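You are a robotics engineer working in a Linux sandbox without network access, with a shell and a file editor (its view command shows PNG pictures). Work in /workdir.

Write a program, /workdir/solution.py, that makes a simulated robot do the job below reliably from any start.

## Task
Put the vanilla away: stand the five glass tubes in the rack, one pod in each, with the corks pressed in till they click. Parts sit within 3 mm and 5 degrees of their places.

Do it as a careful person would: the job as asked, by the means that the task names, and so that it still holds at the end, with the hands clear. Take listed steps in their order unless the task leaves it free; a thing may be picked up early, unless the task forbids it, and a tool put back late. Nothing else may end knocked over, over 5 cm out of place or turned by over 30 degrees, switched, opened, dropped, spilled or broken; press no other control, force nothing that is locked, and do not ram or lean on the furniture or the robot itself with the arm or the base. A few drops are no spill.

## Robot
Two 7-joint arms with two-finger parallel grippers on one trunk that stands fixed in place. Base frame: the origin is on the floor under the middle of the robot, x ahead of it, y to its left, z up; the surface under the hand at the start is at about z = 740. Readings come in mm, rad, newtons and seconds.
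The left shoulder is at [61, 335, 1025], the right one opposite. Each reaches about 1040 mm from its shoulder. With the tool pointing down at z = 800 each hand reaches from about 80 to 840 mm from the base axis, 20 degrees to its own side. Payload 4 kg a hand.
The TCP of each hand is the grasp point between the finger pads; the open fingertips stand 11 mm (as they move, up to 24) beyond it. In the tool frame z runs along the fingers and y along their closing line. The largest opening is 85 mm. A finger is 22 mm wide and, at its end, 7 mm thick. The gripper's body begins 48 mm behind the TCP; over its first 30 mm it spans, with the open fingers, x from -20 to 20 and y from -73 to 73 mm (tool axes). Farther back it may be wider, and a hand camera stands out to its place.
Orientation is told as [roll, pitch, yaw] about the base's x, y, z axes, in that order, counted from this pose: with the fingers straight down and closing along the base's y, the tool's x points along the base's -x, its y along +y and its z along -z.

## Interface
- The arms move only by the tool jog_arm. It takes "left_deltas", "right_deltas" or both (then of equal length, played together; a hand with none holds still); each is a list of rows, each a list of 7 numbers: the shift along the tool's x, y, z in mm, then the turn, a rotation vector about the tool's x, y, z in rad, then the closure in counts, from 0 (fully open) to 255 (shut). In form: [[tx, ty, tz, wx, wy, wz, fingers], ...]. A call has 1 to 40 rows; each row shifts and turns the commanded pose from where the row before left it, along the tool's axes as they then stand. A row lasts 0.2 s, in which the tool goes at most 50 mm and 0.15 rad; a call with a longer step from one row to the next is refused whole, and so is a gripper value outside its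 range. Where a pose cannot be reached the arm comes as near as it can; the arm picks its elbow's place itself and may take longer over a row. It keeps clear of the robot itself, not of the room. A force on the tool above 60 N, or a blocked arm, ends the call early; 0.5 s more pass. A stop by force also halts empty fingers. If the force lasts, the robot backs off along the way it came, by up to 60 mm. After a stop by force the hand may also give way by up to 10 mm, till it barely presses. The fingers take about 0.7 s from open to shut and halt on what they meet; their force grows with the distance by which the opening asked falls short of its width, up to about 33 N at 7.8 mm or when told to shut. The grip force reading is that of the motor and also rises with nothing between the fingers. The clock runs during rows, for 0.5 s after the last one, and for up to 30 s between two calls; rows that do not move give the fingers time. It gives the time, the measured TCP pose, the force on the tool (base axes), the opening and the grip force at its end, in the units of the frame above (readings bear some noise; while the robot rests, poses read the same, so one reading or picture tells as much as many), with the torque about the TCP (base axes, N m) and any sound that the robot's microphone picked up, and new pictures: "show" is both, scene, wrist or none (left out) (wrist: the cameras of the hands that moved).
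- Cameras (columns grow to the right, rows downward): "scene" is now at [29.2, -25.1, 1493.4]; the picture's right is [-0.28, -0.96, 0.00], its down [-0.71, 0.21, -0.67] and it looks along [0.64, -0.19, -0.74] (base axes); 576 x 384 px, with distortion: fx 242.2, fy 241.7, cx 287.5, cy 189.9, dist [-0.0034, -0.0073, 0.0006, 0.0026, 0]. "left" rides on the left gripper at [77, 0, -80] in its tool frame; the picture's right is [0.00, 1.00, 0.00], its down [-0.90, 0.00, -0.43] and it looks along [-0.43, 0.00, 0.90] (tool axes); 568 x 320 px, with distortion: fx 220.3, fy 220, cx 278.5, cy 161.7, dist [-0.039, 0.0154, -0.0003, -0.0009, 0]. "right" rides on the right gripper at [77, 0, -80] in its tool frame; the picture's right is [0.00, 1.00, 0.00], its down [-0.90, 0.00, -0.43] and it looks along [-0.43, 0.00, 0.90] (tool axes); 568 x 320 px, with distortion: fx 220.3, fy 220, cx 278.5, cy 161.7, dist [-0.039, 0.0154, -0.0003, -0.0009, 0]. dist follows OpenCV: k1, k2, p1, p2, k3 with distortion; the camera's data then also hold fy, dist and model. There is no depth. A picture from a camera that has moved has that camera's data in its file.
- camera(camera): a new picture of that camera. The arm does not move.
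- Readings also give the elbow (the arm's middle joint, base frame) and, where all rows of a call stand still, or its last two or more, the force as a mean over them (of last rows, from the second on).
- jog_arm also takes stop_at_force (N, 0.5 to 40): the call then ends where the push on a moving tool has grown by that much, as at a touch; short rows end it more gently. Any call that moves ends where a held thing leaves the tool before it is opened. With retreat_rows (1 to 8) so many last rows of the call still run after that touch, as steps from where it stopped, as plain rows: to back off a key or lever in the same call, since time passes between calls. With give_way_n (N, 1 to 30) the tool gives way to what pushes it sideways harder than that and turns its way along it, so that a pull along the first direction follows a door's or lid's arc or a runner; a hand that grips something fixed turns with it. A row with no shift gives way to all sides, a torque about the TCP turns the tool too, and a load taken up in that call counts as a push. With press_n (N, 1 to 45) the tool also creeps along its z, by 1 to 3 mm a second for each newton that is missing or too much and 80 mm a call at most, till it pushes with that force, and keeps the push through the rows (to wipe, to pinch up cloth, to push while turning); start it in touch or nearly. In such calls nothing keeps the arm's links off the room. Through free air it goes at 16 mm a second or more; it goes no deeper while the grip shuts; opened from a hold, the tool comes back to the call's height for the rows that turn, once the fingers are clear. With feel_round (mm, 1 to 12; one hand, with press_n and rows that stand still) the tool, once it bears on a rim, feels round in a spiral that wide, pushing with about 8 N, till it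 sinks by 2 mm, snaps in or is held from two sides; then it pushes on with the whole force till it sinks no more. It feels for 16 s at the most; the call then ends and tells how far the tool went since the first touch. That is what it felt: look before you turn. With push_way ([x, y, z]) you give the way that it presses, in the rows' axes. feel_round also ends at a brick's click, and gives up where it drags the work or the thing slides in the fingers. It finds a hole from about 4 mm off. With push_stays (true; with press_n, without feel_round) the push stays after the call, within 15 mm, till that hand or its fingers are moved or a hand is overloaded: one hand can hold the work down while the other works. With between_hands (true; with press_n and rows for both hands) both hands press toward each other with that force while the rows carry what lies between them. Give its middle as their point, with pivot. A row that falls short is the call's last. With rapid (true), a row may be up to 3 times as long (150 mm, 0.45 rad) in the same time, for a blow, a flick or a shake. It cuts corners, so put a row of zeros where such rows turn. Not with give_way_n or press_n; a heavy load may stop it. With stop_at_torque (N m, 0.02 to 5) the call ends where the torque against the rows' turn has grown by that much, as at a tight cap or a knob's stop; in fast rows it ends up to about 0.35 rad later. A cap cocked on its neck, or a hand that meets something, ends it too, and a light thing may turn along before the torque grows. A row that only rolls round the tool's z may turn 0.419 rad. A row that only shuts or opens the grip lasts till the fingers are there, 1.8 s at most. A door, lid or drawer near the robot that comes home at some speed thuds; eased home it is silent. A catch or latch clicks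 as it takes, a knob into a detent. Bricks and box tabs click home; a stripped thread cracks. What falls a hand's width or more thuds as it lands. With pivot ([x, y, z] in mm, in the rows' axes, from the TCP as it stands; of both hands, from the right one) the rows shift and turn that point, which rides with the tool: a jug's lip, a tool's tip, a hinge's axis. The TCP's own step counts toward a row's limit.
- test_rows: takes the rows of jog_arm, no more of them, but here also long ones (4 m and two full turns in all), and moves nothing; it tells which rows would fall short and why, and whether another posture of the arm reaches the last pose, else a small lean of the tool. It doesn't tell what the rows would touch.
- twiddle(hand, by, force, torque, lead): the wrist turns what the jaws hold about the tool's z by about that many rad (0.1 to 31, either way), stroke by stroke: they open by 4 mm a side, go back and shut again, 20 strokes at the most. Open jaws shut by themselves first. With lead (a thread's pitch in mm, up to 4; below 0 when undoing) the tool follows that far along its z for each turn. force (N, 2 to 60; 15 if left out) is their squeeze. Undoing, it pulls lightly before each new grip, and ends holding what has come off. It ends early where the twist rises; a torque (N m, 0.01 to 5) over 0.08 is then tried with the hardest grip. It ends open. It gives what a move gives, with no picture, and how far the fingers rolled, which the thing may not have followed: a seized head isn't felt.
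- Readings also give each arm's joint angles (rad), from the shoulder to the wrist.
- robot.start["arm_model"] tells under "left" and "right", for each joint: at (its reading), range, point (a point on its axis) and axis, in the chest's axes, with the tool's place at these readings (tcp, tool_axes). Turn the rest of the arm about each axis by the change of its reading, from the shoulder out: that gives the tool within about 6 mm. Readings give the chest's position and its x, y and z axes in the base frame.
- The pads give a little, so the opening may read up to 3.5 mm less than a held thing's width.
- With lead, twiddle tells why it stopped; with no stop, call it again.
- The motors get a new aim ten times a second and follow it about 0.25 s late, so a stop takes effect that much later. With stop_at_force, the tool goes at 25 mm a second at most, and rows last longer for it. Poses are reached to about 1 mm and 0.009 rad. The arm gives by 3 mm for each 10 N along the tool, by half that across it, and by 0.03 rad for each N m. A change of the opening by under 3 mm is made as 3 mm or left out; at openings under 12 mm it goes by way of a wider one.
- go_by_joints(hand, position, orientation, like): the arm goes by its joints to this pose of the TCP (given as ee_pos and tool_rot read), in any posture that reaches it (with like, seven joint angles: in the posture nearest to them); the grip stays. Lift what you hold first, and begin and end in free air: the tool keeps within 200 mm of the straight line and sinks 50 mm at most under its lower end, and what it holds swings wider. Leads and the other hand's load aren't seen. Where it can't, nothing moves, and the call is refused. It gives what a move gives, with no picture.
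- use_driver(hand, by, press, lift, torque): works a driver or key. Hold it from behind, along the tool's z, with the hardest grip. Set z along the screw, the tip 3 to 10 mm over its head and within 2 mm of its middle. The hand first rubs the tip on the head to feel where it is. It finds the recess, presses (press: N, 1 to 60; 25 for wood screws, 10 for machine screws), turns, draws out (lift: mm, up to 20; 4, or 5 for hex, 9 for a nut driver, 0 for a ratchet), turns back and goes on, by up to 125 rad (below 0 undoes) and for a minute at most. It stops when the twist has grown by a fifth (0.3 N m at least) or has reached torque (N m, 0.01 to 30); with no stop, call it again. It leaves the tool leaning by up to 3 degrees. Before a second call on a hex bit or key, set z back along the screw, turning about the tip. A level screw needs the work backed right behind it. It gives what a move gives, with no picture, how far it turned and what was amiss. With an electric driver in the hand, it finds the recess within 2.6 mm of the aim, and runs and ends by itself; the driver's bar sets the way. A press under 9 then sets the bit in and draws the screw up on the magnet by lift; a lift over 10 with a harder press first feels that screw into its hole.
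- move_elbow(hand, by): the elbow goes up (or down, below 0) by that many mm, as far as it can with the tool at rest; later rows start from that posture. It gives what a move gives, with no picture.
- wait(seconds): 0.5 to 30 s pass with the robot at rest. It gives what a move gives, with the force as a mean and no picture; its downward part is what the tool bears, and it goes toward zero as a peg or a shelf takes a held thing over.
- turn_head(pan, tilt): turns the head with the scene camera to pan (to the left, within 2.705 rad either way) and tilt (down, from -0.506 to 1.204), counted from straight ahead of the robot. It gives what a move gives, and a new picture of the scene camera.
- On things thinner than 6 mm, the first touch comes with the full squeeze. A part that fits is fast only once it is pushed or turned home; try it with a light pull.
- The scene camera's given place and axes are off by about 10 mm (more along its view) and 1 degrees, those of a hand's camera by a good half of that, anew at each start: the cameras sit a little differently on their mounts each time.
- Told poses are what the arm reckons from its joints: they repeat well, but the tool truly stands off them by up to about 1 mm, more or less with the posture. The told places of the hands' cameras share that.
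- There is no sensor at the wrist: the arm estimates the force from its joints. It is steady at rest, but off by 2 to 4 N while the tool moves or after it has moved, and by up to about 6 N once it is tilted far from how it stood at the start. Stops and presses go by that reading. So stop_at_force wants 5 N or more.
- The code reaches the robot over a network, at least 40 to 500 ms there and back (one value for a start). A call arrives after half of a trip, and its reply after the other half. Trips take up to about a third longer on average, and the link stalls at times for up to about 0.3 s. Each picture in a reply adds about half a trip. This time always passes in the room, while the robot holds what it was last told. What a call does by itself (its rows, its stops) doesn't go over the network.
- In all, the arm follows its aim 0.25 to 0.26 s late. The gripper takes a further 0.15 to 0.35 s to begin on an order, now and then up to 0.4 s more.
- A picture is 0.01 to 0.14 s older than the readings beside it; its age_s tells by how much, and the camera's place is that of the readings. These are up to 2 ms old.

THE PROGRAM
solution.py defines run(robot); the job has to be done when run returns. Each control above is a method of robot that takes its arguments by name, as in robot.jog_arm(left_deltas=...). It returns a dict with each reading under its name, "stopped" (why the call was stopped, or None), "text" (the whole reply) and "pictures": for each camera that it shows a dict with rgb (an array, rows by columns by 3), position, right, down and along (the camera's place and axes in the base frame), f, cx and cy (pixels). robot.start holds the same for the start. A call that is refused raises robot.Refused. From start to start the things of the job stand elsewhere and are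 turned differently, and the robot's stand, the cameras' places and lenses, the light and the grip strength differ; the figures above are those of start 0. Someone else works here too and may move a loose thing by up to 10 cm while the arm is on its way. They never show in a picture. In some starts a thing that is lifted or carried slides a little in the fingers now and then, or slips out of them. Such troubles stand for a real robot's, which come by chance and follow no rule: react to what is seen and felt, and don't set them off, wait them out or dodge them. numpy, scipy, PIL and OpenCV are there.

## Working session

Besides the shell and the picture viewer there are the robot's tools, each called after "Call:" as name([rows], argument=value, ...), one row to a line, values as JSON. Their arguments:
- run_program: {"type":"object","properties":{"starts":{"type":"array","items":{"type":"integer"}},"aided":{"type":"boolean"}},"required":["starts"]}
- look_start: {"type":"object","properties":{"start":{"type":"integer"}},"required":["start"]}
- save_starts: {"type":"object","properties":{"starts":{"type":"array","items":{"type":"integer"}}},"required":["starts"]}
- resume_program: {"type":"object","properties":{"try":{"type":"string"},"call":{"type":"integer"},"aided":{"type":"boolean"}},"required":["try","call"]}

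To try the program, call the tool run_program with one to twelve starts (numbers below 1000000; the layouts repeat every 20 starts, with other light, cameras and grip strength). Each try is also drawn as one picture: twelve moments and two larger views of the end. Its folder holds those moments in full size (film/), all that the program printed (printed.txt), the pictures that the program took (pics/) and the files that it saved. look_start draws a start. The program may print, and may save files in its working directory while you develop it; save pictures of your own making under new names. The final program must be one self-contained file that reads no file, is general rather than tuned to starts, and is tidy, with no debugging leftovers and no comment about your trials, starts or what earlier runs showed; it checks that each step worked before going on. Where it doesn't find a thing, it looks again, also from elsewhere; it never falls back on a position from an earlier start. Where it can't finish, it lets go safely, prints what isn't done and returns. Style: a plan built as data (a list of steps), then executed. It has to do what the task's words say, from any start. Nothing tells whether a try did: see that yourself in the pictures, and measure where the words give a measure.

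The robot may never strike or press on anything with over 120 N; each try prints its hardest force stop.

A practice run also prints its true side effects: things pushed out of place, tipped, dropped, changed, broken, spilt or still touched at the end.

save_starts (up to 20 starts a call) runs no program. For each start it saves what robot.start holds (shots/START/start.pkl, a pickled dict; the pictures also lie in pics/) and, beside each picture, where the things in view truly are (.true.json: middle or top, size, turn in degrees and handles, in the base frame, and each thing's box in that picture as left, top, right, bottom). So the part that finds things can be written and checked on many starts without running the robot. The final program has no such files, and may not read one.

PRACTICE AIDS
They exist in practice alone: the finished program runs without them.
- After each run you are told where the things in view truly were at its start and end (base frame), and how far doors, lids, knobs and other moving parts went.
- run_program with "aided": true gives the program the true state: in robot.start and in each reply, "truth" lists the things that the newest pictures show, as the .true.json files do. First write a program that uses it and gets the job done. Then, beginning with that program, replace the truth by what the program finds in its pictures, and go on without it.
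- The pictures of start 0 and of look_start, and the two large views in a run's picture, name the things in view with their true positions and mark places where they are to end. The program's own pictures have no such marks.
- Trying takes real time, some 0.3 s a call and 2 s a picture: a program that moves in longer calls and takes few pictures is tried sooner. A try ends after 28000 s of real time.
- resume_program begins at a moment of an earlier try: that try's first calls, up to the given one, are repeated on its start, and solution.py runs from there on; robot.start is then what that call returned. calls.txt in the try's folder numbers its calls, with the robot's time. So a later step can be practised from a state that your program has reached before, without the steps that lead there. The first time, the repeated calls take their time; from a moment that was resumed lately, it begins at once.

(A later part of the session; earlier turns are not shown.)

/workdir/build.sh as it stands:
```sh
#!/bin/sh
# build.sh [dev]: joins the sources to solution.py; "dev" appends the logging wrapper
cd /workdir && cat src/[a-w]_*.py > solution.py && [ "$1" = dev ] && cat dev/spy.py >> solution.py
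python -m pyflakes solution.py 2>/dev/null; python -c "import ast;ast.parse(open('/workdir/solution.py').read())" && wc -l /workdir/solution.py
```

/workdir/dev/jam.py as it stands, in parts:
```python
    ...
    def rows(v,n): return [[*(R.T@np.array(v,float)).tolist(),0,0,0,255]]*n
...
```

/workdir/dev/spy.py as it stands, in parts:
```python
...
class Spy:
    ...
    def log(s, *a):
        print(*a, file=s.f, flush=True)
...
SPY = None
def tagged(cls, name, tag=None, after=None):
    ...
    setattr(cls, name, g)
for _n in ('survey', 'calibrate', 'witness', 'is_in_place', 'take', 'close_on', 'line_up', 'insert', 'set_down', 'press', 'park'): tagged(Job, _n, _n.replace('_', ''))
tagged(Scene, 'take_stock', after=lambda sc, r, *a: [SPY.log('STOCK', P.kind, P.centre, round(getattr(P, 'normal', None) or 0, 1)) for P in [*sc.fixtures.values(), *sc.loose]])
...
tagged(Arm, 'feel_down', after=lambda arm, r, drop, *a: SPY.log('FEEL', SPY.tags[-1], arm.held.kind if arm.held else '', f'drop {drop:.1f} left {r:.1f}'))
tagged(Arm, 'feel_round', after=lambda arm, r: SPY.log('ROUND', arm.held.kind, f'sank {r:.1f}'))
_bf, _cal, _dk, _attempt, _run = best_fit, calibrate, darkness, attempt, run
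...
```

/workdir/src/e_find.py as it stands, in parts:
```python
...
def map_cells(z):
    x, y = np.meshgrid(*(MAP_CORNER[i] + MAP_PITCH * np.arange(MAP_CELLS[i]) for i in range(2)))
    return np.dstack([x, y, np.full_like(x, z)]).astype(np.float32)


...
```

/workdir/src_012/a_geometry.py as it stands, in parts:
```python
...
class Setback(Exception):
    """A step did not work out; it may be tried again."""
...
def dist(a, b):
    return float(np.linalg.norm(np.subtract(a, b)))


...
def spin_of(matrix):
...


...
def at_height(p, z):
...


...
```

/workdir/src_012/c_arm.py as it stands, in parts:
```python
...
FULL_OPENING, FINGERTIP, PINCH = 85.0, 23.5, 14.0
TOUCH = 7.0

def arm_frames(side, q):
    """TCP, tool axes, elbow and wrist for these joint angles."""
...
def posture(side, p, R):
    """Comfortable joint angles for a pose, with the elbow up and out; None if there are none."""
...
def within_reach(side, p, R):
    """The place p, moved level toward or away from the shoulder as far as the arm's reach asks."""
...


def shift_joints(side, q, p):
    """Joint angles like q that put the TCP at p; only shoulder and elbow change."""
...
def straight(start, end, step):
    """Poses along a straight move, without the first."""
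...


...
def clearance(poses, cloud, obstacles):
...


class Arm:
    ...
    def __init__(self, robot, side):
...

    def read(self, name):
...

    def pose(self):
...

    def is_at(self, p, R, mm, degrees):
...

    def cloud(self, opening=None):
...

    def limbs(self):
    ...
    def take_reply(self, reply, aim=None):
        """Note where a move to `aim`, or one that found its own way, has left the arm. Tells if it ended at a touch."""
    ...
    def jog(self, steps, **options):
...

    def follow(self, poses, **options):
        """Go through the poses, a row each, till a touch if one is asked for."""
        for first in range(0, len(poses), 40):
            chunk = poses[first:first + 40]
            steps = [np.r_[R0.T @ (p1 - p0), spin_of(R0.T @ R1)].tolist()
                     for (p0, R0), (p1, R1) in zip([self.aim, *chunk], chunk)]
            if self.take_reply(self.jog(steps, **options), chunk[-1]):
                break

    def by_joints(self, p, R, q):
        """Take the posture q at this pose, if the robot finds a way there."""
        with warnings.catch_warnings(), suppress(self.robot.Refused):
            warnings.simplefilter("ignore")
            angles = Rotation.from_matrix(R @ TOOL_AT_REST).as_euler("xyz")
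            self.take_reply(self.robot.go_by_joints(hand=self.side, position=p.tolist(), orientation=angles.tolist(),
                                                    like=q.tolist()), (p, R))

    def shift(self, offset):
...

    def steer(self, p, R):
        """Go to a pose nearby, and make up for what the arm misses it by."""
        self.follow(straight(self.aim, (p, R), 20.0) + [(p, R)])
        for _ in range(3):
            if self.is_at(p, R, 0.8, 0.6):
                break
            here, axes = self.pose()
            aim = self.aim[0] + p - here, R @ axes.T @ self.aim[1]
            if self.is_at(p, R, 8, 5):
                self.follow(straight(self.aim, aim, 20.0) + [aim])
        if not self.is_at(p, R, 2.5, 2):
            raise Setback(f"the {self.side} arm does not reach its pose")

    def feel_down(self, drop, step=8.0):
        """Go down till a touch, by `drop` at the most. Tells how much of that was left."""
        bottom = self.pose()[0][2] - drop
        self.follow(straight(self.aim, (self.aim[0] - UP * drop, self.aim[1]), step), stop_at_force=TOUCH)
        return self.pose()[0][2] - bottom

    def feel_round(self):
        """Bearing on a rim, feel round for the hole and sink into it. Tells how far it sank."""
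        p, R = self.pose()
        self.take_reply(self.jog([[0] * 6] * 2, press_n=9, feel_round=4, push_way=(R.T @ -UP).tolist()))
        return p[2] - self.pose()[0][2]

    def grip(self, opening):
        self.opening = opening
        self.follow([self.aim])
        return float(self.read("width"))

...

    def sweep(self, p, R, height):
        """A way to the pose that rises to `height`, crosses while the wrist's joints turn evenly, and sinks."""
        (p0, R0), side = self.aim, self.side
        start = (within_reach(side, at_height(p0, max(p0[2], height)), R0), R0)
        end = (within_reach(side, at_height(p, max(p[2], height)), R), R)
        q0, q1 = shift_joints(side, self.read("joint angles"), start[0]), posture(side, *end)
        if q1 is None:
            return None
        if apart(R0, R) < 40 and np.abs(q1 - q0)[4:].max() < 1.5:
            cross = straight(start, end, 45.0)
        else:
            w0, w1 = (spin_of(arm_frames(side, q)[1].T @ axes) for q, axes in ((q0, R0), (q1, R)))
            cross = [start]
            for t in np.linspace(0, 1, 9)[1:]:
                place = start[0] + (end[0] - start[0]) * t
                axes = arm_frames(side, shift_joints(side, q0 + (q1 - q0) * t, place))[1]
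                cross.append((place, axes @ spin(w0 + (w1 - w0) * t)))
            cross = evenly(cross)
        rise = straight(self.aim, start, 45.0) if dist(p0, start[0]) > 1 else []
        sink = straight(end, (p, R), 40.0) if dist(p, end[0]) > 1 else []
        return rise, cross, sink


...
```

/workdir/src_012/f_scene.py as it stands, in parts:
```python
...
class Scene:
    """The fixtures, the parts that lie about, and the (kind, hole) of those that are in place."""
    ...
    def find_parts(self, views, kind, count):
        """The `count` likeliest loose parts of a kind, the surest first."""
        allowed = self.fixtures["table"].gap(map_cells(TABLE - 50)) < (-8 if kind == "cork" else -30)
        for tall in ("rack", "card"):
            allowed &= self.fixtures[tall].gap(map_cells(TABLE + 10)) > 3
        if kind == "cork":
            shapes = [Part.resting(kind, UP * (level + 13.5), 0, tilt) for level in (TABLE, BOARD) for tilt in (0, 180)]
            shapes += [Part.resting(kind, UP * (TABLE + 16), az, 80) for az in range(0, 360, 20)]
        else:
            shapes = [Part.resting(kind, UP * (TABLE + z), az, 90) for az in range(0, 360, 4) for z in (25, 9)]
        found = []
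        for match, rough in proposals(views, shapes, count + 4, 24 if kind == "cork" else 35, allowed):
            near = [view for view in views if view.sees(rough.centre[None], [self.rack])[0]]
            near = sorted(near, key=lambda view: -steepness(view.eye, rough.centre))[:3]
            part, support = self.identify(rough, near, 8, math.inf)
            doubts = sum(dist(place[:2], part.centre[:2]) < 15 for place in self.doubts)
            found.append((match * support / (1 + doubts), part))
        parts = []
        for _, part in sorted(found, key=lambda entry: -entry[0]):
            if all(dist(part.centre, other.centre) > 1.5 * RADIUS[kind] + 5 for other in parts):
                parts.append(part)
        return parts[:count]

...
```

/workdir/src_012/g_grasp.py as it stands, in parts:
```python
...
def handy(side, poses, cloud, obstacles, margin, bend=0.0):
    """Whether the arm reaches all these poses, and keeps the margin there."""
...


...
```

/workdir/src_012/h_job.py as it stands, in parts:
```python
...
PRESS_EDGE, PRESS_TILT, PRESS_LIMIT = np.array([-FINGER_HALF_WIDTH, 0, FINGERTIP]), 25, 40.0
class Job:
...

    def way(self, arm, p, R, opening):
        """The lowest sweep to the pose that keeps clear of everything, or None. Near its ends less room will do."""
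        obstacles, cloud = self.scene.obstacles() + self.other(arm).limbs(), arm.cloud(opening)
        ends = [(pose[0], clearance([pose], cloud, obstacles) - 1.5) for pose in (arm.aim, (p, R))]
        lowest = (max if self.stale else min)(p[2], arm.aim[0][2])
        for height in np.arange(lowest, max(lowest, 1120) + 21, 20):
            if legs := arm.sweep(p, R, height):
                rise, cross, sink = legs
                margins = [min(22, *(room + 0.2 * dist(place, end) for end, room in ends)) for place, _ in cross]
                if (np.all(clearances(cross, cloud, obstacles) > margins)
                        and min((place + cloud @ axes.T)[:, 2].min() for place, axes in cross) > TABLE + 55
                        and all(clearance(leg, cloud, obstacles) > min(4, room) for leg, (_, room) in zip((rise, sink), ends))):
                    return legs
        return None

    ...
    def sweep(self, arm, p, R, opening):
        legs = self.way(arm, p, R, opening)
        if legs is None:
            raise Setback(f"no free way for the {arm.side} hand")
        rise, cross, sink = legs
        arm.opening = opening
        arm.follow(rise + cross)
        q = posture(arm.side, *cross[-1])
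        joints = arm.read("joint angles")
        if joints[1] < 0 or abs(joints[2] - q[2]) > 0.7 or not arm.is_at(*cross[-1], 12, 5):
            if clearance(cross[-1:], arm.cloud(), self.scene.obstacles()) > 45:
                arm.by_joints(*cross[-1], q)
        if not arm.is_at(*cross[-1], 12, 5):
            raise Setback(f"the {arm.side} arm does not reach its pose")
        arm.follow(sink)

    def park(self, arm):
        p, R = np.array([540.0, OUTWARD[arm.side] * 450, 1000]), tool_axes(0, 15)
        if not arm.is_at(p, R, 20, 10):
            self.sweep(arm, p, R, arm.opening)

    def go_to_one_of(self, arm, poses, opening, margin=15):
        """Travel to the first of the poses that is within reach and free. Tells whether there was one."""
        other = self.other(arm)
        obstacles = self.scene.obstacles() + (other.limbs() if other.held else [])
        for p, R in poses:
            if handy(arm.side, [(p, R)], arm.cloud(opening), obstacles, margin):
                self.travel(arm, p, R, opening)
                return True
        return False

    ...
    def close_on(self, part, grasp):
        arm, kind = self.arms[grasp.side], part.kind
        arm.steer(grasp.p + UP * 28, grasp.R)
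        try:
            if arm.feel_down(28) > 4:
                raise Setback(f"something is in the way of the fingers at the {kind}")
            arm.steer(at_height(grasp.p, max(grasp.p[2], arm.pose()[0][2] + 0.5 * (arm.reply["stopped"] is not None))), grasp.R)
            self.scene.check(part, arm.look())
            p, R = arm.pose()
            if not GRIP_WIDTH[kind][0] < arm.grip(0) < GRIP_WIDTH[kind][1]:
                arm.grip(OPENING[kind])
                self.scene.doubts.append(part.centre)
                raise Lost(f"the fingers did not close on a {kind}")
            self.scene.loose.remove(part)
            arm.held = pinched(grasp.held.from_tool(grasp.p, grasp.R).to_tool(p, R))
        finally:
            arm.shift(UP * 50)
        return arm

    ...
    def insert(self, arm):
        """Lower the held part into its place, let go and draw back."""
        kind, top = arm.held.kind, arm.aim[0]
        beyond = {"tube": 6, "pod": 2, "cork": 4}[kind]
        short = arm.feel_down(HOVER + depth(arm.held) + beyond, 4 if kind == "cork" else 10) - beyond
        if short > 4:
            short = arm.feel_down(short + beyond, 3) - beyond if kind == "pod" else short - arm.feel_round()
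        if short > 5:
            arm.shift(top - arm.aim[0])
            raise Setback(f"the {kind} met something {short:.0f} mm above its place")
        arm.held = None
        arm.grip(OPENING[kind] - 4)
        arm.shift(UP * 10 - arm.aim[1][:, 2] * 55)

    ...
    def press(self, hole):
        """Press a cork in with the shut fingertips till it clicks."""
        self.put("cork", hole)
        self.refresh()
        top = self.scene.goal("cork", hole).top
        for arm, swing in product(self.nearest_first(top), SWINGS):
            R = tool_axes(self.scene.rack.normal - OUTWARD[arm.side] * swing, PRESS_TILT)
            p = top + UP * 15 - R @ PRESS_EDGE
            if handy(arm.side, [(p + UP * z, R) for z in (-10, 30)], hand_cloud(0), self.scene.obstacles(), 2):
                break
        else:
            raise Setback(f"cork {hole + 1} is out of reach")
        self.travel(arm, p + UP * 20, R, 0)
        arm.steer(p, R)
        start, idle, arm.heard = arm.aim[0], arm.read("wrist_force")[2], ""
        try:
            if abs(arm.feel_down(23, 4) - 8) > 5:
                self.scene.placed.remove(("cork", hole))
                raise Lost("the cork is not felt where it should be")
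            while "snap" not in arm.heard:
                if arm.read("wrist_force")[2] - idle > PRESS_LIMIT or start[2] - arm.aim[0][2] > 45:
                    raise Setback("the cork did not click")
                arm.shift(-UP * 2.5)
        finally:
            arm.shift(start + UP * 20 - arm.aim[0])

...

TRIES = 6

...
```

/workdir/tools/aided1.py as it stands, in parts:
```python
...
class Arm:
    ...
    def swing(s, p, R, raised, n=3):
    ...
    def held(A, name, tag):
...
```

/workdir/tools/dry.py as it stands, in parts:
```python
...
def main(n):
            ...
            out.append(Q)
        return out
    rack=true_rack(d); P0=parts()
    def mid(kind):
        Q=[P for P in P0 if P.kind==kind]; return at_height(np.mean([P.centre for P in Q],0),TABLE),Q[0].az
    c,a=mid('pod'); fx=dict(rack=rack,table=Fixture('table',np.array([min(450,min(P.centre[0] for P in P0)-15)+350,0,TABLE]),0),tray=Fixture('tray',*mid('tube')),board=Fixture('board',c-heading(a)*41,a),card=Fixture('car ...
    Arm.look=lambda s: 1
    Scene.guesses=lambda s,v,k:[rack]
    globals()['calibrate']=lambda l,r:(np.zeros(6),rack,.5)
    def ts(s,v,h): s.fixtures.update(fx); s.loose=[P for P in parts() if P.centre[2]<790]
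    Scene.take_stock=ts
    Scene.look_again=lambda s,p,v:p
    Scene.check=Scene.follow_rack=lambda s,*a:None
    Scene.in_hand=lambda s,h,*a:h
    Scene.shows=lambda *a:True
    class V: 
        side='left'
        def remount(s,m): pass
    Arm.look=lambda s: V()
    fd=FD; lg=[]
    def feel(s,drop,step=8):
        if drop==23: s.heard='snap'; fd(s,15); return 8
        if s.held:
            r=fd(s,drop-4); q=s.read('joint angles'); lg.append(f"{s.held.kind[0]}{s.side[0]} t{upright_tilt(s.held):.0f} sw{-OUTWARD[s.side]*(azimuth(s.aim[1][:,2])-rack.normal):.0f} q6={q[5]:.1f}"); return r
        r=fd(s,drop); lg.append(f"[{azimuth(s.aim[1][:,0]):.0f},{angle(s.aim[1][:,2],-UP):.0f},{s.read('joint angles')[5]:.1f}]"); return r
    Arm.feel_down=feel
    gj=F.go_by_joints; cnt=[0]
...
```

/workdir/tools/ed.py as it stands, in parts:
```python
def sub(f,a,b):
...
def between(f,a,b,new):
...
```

```bash
cd /workdir && cat > /tmp/e3.py <<'EOF'
exec(open('/workdir/tools/ed.py').read())
H,C,S='src/h_job.py','src/c_arm.py','src/f_scene.py'
sub(S,'''            doubts = sum(dist(place[:2], part.centre[:2]) < 15 for place in self.doubts)
''','''            doubts = sum(dist(place[:2], part.centre[:2]) < 15 for place in self.doubts)
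            doubts += table.gap(at_height(rough.centre, TABLE - 50)) > -25  # the table's edge can mimic an outline
''')
sub(S,'''        allowed = self.fixtures["table"].gap(map_cells(TABLE - 50)) < (-8 if kind == "cork" else -30)
''','''        table = self.fixtures["table"]
        allowed = table.gap(map_cells(TABLE - 50)) < (-8 if kind == "cork" else -30)
''')
between(C,'    def follow(self','    def by_joints','''    def follow(self, poses, **options):
        """Go through the poses, a row each, till the arm falls short or meets a touch that is asked for."""
        while poses:
            poses = straight(self.aim, poses[0], 48.0) + poses[1:]
            chunk, poses = poses[:40], poses[40:]
            steps = [np.r_[R0.T @ (p1 - p0), spin_of(R0.T @ R1)].tolist()
                     for (p0, R0), (p1, R1) in zip([self.aim, *chunk], chunk)]
            if self.take_reply(self.jog(steps, **options), chunk[-1]) or not self.is_at(*chunk[-1], 12, 5):
                break

''')
between(C,'    def steer(self','    def feel_down','''    def steer(self, p, R):
        """Go to a pose nearby, and make up for what the arm misses it by."""
        for _ in range(4):
            self.follow(straight(self.aim, (p, R), 20.0) + [(p, R)])
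            if self.is_at(p, R, 0.8, 0.6) or not self.is_at(p, R, 12, 5):
                break
            self.aim = self.pose()
        if not self.is_at(p, R, 2.5, 2):
            raise Setback(f"the {self.side} arm does not reach its pose")

''')
between(C,'    def feel_round(self','    def grip','''    def push_down(self, rows, **options):
        """Push down lightly for so many rows. Tells how far the hand sank."""
        p, R = self.pose()
        self.take_reply(self.jog([[0] * 6] * rows, press_n=PUSH, push_way=(R.T @ -UP).tolist(), **options))
        return p[2] - self.pose()[0][2]

''')
sub(C,'TOUCH = 7.0','TOUCH, PUSH = 7.0, 9.0')
sub(C,'''    def sweep(self, p, R, height):''','''    def swing(self, p, R, q):
        """The poses that the tool passes when the joints go evenly from their like at this pose to the angles q."""
        start = shift_joints(self.side, self.read("joint angles"), p)
        return [arm_frames(self.side, start + (q - start) * t)[:2] for t in np.linspace(0, 1, 25)]

    def sweep(self, p, R, height):''')
between(H,'''        q = posture(arm.side, *cross[-1])''','    def park','''        joints, end = arm.read("joint angles"), cross[-1]
        if joints[1] < 0 or abs(joints[2] - posture(arm.side, *end)[2]) > 0.7 or not arm.is_at(*end, 12, 5):
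            self.ease(arm, *end)
        if not arm.is_at(*end, 12, 5):
            raise Setback(f"the {arm.side} arm does not reach its pose")
        arm.follow(sink)

    def ease(self, arm, p, R):
        """Change to a comfortable posture at the pose, as high over it as the hand needs to swing freely."""
        for lift in (UP * z for z in (0, 50, 100, 150)):
            place = within_reach(arm.side, p + lift, R)
            q = posture(arm.side, place, R)
            if q is not None and clearance(arm.swing(arm.aim[0] + lift, q), arm.cloud(), self.in_the_way(arm)) > 25:
                if lift.any():
                    arm.shift(lift)
                arm.by_joints(place, R, q)
                if not arm.is_at(p, R, 3, 2):
                    arm.follow(straight(arm.aim, (p, R), 40.0))
                return

''')
sub(C,'''    def swing(self, p, R, q):
        """The poses that the tool passes when the joints go evenly from their like at this pose to the angles q."""''','''    def swing(self, p, q):
        """The poses that the tool passes when, from the place p, the joints turn evenly to the angles q."""''')
sub(H,'''        other = self.other(arm)
        obstacles = self.scene.obstacles() + (other.limbs() if other.held else [])
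        for p, R in poses:
            if handy(arm.side, [(p, R)], arm.cloud(opening), obstacles, margin):''','''        for p, R in poses:
            if handy(arm.side, [(p, R)], arm.cloud(opening), self.in_the_way(arm), margin):''')
sub(H,'''    def way(self, arm, p, R, opening):''','''    def in_the_way(self, arm):
        """What can't make room for this arm: the things on the table, and the other arm if it holds a part."""
        other = self.other(arm)
        return self.scene.obstacles() + (other.limbs() if other.held else [])

    def way(self, arm, p, R, opening):''')
sub(H,'''        if short > 4:
            short = arm.feel_down(short + beyond, 3) - beyond if kind == "pod" else short - arm.feel_round()
''','''        sunk = math.inf
        while short > 4 and sunk > 1:
            sunk = arm.push_down(min(20, 4 + round(short / 2)))
            short -= sunk
        if short > 5 and kind != "pod":
            short -= arm.push_down(2, feel_round=3)
''')
between(H,'''            while "snap" not in arm.heard:''','''        finally:
            arm.shift(start''','''            for _ in range(16):
                arm.shift(-UP * 2.5)
                if "snap" in arm.heard or arm.read("wrist_force")[2] - idle > PRESS_LIMIT:
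                    break
            if "snap" not in arm.heard:
                raise Setback("the cork did not click")
''')
sub(H,'TRIES = 6','TRIES = 8')
sub('dev/spy.py',"tagged(Arm, 'feel_round', after=lambda arm, r: SPY.log('ROUND', arm.held.kind, f'sank {r:.1f}'))","tagged(Arm, 'push_down', after=lambda arm, r, rows: SPY.log('PUSH', arm.held.kind, rows, f'sank {r:.1f}'))")
sub('dev/spy.py',"'press', 'park')","'press', 'park', 'ease')")
sub('tools/dry.py',"globals()['calibrate']=lambda l,r:(np.zeros(6),rack,.5)","globals()['calibrate']=lambda l,r,m:(np.zeros(6),rack,.5); globals()['rough_mount']=lambda v:np.zeros(6); Scene.find_fixture=lambda s,v,k:s.fixtures.update(rack=rack)")
sub('tools/dry.py',"""        side='left'
""","""        def __init__(s,side): s.side=side
""")
sub('tools/dry.py',"Arm.look=lambda s: V()","Arm.look=lambda s: V(s.side)")
EOF
python /tmp/e3.py && ./build.sh dev && (python tools/dry.py 0 4 11 17 > /tmp/d1.txt 2>&1 & python tools/dry.py 2 7 13 19 > /tmp/d2.txt 2>&1; wait; cut -c1-160 /tmp/d1.txt /tmp/d2.txt)
```

```text
1558 /workdir/solution.py
Traceback (most recent call last):
  File "/workdir/tools/dry.py", line 49, in <module>
    for n in map(int,sys.argv[1:]): main(n)
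                                    ~~~~^^^
  File "/workdir/tools/dry.py", line 47, in main
    t=time.time(); run(F); print(n,'sim %.0f'%F.t,'cpu %.0f'%(time.time()-t),'joints',cnt[0],' '.join(lg))
                   ~~~^^^
  File "/workdir/src/h_job.py", line 361, in run
    if all(need in done for need in step.needs) and attempt(robot, job, step):
                                                    ~~~~~~~^^^^^^^^^^^^^^^^^^
  File "/workdir/src/h_job.py", line 350, in attempt
    step.action(job, *step.arguments)
    ~~~~~~~~~~~^^^^^^^^^^^^^^^^^^^^^^
  File "/workdir/src/h_job.py", line 126, in calibrate
    arm.mount, rack, support = calibrate(looks, rough)
                               ~~~~~~~~~^^^^^^^^^^^^^^
TypeError: main.<locals>.<lambda>() missing 1 required positional argument: 'm'
Traceback (most recent call last):
  File "/workdir/tools/dry.py", line 49, in <module>
    for n in map(int,sys.argv[1:]): main(n)
                                    ~~~~^^^
  File "/workdir/tools/dry.py", line 47, in main
    t=time.time(); run(F); print(n,'sim %.0f'%F.t,'cpu %.0f'%(time.time()-t),'joints',cnt[0],' '.join(lg))
                   ~~~^^^
  File "/workdir/src/h_job.py", line 361, in run
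    if all(need in done for need in step.needs) and attempt(robot, job, step):
                                                    ~~~~~~~^^^^^^^^^^^^^^^^^^
  File "/workdir/src/h_job.py", line 350, in attempt
    step.action(job, *step.arguments)
    ~~~~~~~~~~~^^^^^^^^^^^^^^^^^^^^^^
  File "/workdir/src/h_job.py", line 126, in calibrate
    arm.mount, rack, support = calibrate(looks, rough)
                               ~~~~~~~~~^^^^^^^^^^^^^^
TypeError: main.<locals>.<lambda>() missing 1 required positional argument: 'm'
```

```bash
cd /workdir && python /tmp/e2.py && ./build.sh dev && (python tools/dry.py 0 4 11 17 > /tmp/d1.txt 2>&1 & python tools/dry.py 2 7 13 19 > /tmp/d2.txt 2>&1; wait; cut -c1-160 /tmp/d1.txt /tmp/d2.txt); diff src_012/h_job.py src/h_job.py
```

```text
1566 /workdir/solution.py
All five tubes are filled and corked.
0 sim 488 cpu 31 joints 10 [-7,0,1.1] tl t90 sw45 q6=-1.5 [-7,0,1.0] tl t90 sw45 q6=-1.6 [-7,0,1.0] tl t90 sw45 q6=-1.7 [-7,0,1.0] tl t90 sw45 q6=-1.7 [-7,0,1.1
All five tubes are filled and corked.
4 sim 496 cpu 28 joints 7 [0,0,1.1] tl t90 sw45 q6=-1.4 [0,0,1.0] tl t90 sw45 q6=-1.2 [0,0,1.0] tl t90 sw45 q6=-1.1 [0,0,0.9] tl t90 sw45 q6=-0.9 [-0,8,0.9] tl 
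All five tubes are filled and corked.
11 sim 496 cpu 31 joints 10 [-4,0,1.1] tl t90 sw45 q6=-1.6 [-4,0,0.9] tl t90 sw45 q6=-1.6 [-4,0,0.9] tl t90 sw45 q6=-1.6 [-4,0,0.9] tl t90 sw45 q6=-1.5 [-4,0,0.
set a cork in tube 3: the cork had to be set down to be taken anew
set a cork in tube 4: the fingers did not close on a cork
All five tubes are filled and corked.
17 sim 524 cpu 33 joints 15 [-5,0,1.2] tl t90 sw45 q6=-1.7 [-5,0,0.9] tl t90 sw45 q6=-1.7 [-5,0,0.9] tl t90 sw45 q6=-1.8 [-5,0,0.9] tl t90 sw45 q6=-1.8 [-5,0,1.
All five tubes are filled and corked.
2 sim 489 cpu 28 joints 9 [-1,0,1.2] tl t90 sw45 q6=-1.3 [-1,0,1.1] tl t90 sw45 q6=-1.2 [-1,0,1.0] tl t90 sw45 q6=-1.0 [-1,0,1.0] tl t90 sw45 q6=-0.8 [-1,0,1.0]
All five tubes are filled and corked.
7 sim 496 cpu 27 joints 11 [-4,0,1.2] tl t90 sw45 q6=-1.4 [-4,0,0.9] tl t90 sw45 q6=-1.1 [-4,0,0.9] tl t90 sw45 q6=-0.9 [-4,0,0.8] tl t90 sw45 q6=-0.5 [-4,0,0.8
All five tubes are filled and corked.
13 sim 521 cpu 30 joints 10 [7,0,1.1] tl t90 sw45 q6=-1.6 [7,0,1.0] tl t90 sw45 q6=-1.6 [7,0,1.0] tl t90 sw45 q6=-1.6 [7,0,1.1] tl t90 sw45 q6=-1.5 [7,0,1.1] tl
All five tubes are filled and corked.
19 sim 504 cpu 33 joints 10 [-4,0,0.9] tl t90 sw45 q6=-1.6 [-4,0,0.8] tl t90 sw45 q6=-1.7 [-4,0,0.8] tl t90 sw45 q6=-1.8 [-4,0,0.8] tl t90 sw45 q6=-1.9 [-4,8,0.
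29a30,34
>     def in_the_way(self, arm):
>         """What can't make room for this arm: the things on the table, and the other arm if it holds a part."""
>         other = self.other(arm)
>         return self.scene.obstacles() + (other.limbs() if other.held else [])
> 
60,65c65,68
<         q = posture(arm.side, *cross[-1])
<         joints = arm.read("joint angles")
<         if joints[1] < 0 or abs(joints[2] - q[2]) > 0.7 or not arm.is_at(*cross[-1], 12, 5):
<             if clearance(cross[-1:], arm.cloud(), self.scene.obstacles()) > 45:
<                 arm.by_joints(*cross[-1], q)
<         if not arm.is_at(*cross[-1], 12, 5):
---
>         joints, end = arm.read("joint angles"), cross[-1]
>         if joints[1] < 0 or abs(joints[2] - posture(arm.side, *end)[2]) > 0.7 or not arm.is_at(*end, 12, 5):
>             self.ease(arm, *end)
>         if not arm.is_at(*end, 12, 5):
68a72,84
>     def ease(self, arm, p, R):
>         """Change to a comfortable posture at the pose, as high over it as the hand needs to swing freely."""
>         for lift in (UP * z for z in (0, 50, 100, 150)):
>             place = within_reach(arm.side, p + lift, R)
>             q = posture(arm.side, place, R)
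>             if q is not None and clearance(arm.swing(arm.aim[0] + lift, q), arm.cloud(), self.in_the_way(arm)) > 25:
>                 if lift.any():
>                     arm.shift(lift)
>                 arm.by_joints(place, R, q)
>                 if not arm.is_at(p, R, 3, 2):
>                     arm.follow(straight(arm.aim, (p, R), 40.0))
>                 return
> 
76,77d91
<         other = self.other(arm)
<         obstacles = self.scene.obstacles() + (other.limbs() if other.held else [])
79c93
<             if handy(arm.side, [(p, R)], arm.cloud(opening), obstacles, margin):
---
>             if handy(arm.side, [(p, R)], arm.cloud(opening), self.in_the_way(arm), margin):
101c115,123
<         rough = self.scene.fixtures["rack"] = self.scene.guesses(views, "rack")[0]
---
>         for arm in self.arms.values():
>             own = [view for view in views if view.side == arm.side]
>             if not own:
>                 raise Lost(f"the {arm.side} hand can't look at the table")
>             arm.mount = rough_mount(own)
>         for view in views:
>             view.remount(self.arms[view.side].mount)
>         self.scene.find_fixture(views, "rack")
>         rough = self.scene.rack
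112,114c134,136
<             arm.mount, rack, support = calibrate(looks, rough)
<             if support < SEEN["rack"]:
<                 raise Lost("the rack was not found")
---
>             arm.mount, rack, support = calibrate(looks, rough, arm.mount)
>             if support < SEEN["mount"]:
>                 raise Lost(f"the {arm.side} camera does not see the rack clearly")
228,229c250,255
<         if short > 4:
<             short = arm.feel_down(short + beyond, 3) - beyond if kind == "pod" else short - arm.feel_round()
---
>         sunk = math.inf
>         while short > 4 and sunk > 1:
>             sunk = arm.push_down(min(20, 4 + round(short / 2)))
>             short -= sunk
>         if short > 5 and kind != "pod":
>             short -= arm.push_down(2, feel_round=3)
284,286c310
<             while "snap" not in arm.heard:
<                 if arm.read("wrist_force")[2] - idle > PRESS_LIMIT or start[2] - arm.aim[0][2] > 45:
<                     raise Setback("the cork did not click")
---
>             for _ in range(16):
287a312,315
>                 if "snap" in arm.heard or arm.read("wrist_force")[2] - idle > PRESS_LIMIT:
>                     break
>             if "snap" not in arm.heard:
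>                 raise Setback("the cork did not click")
303c331
< TRIES = 6
---
> TRIES = 8
```

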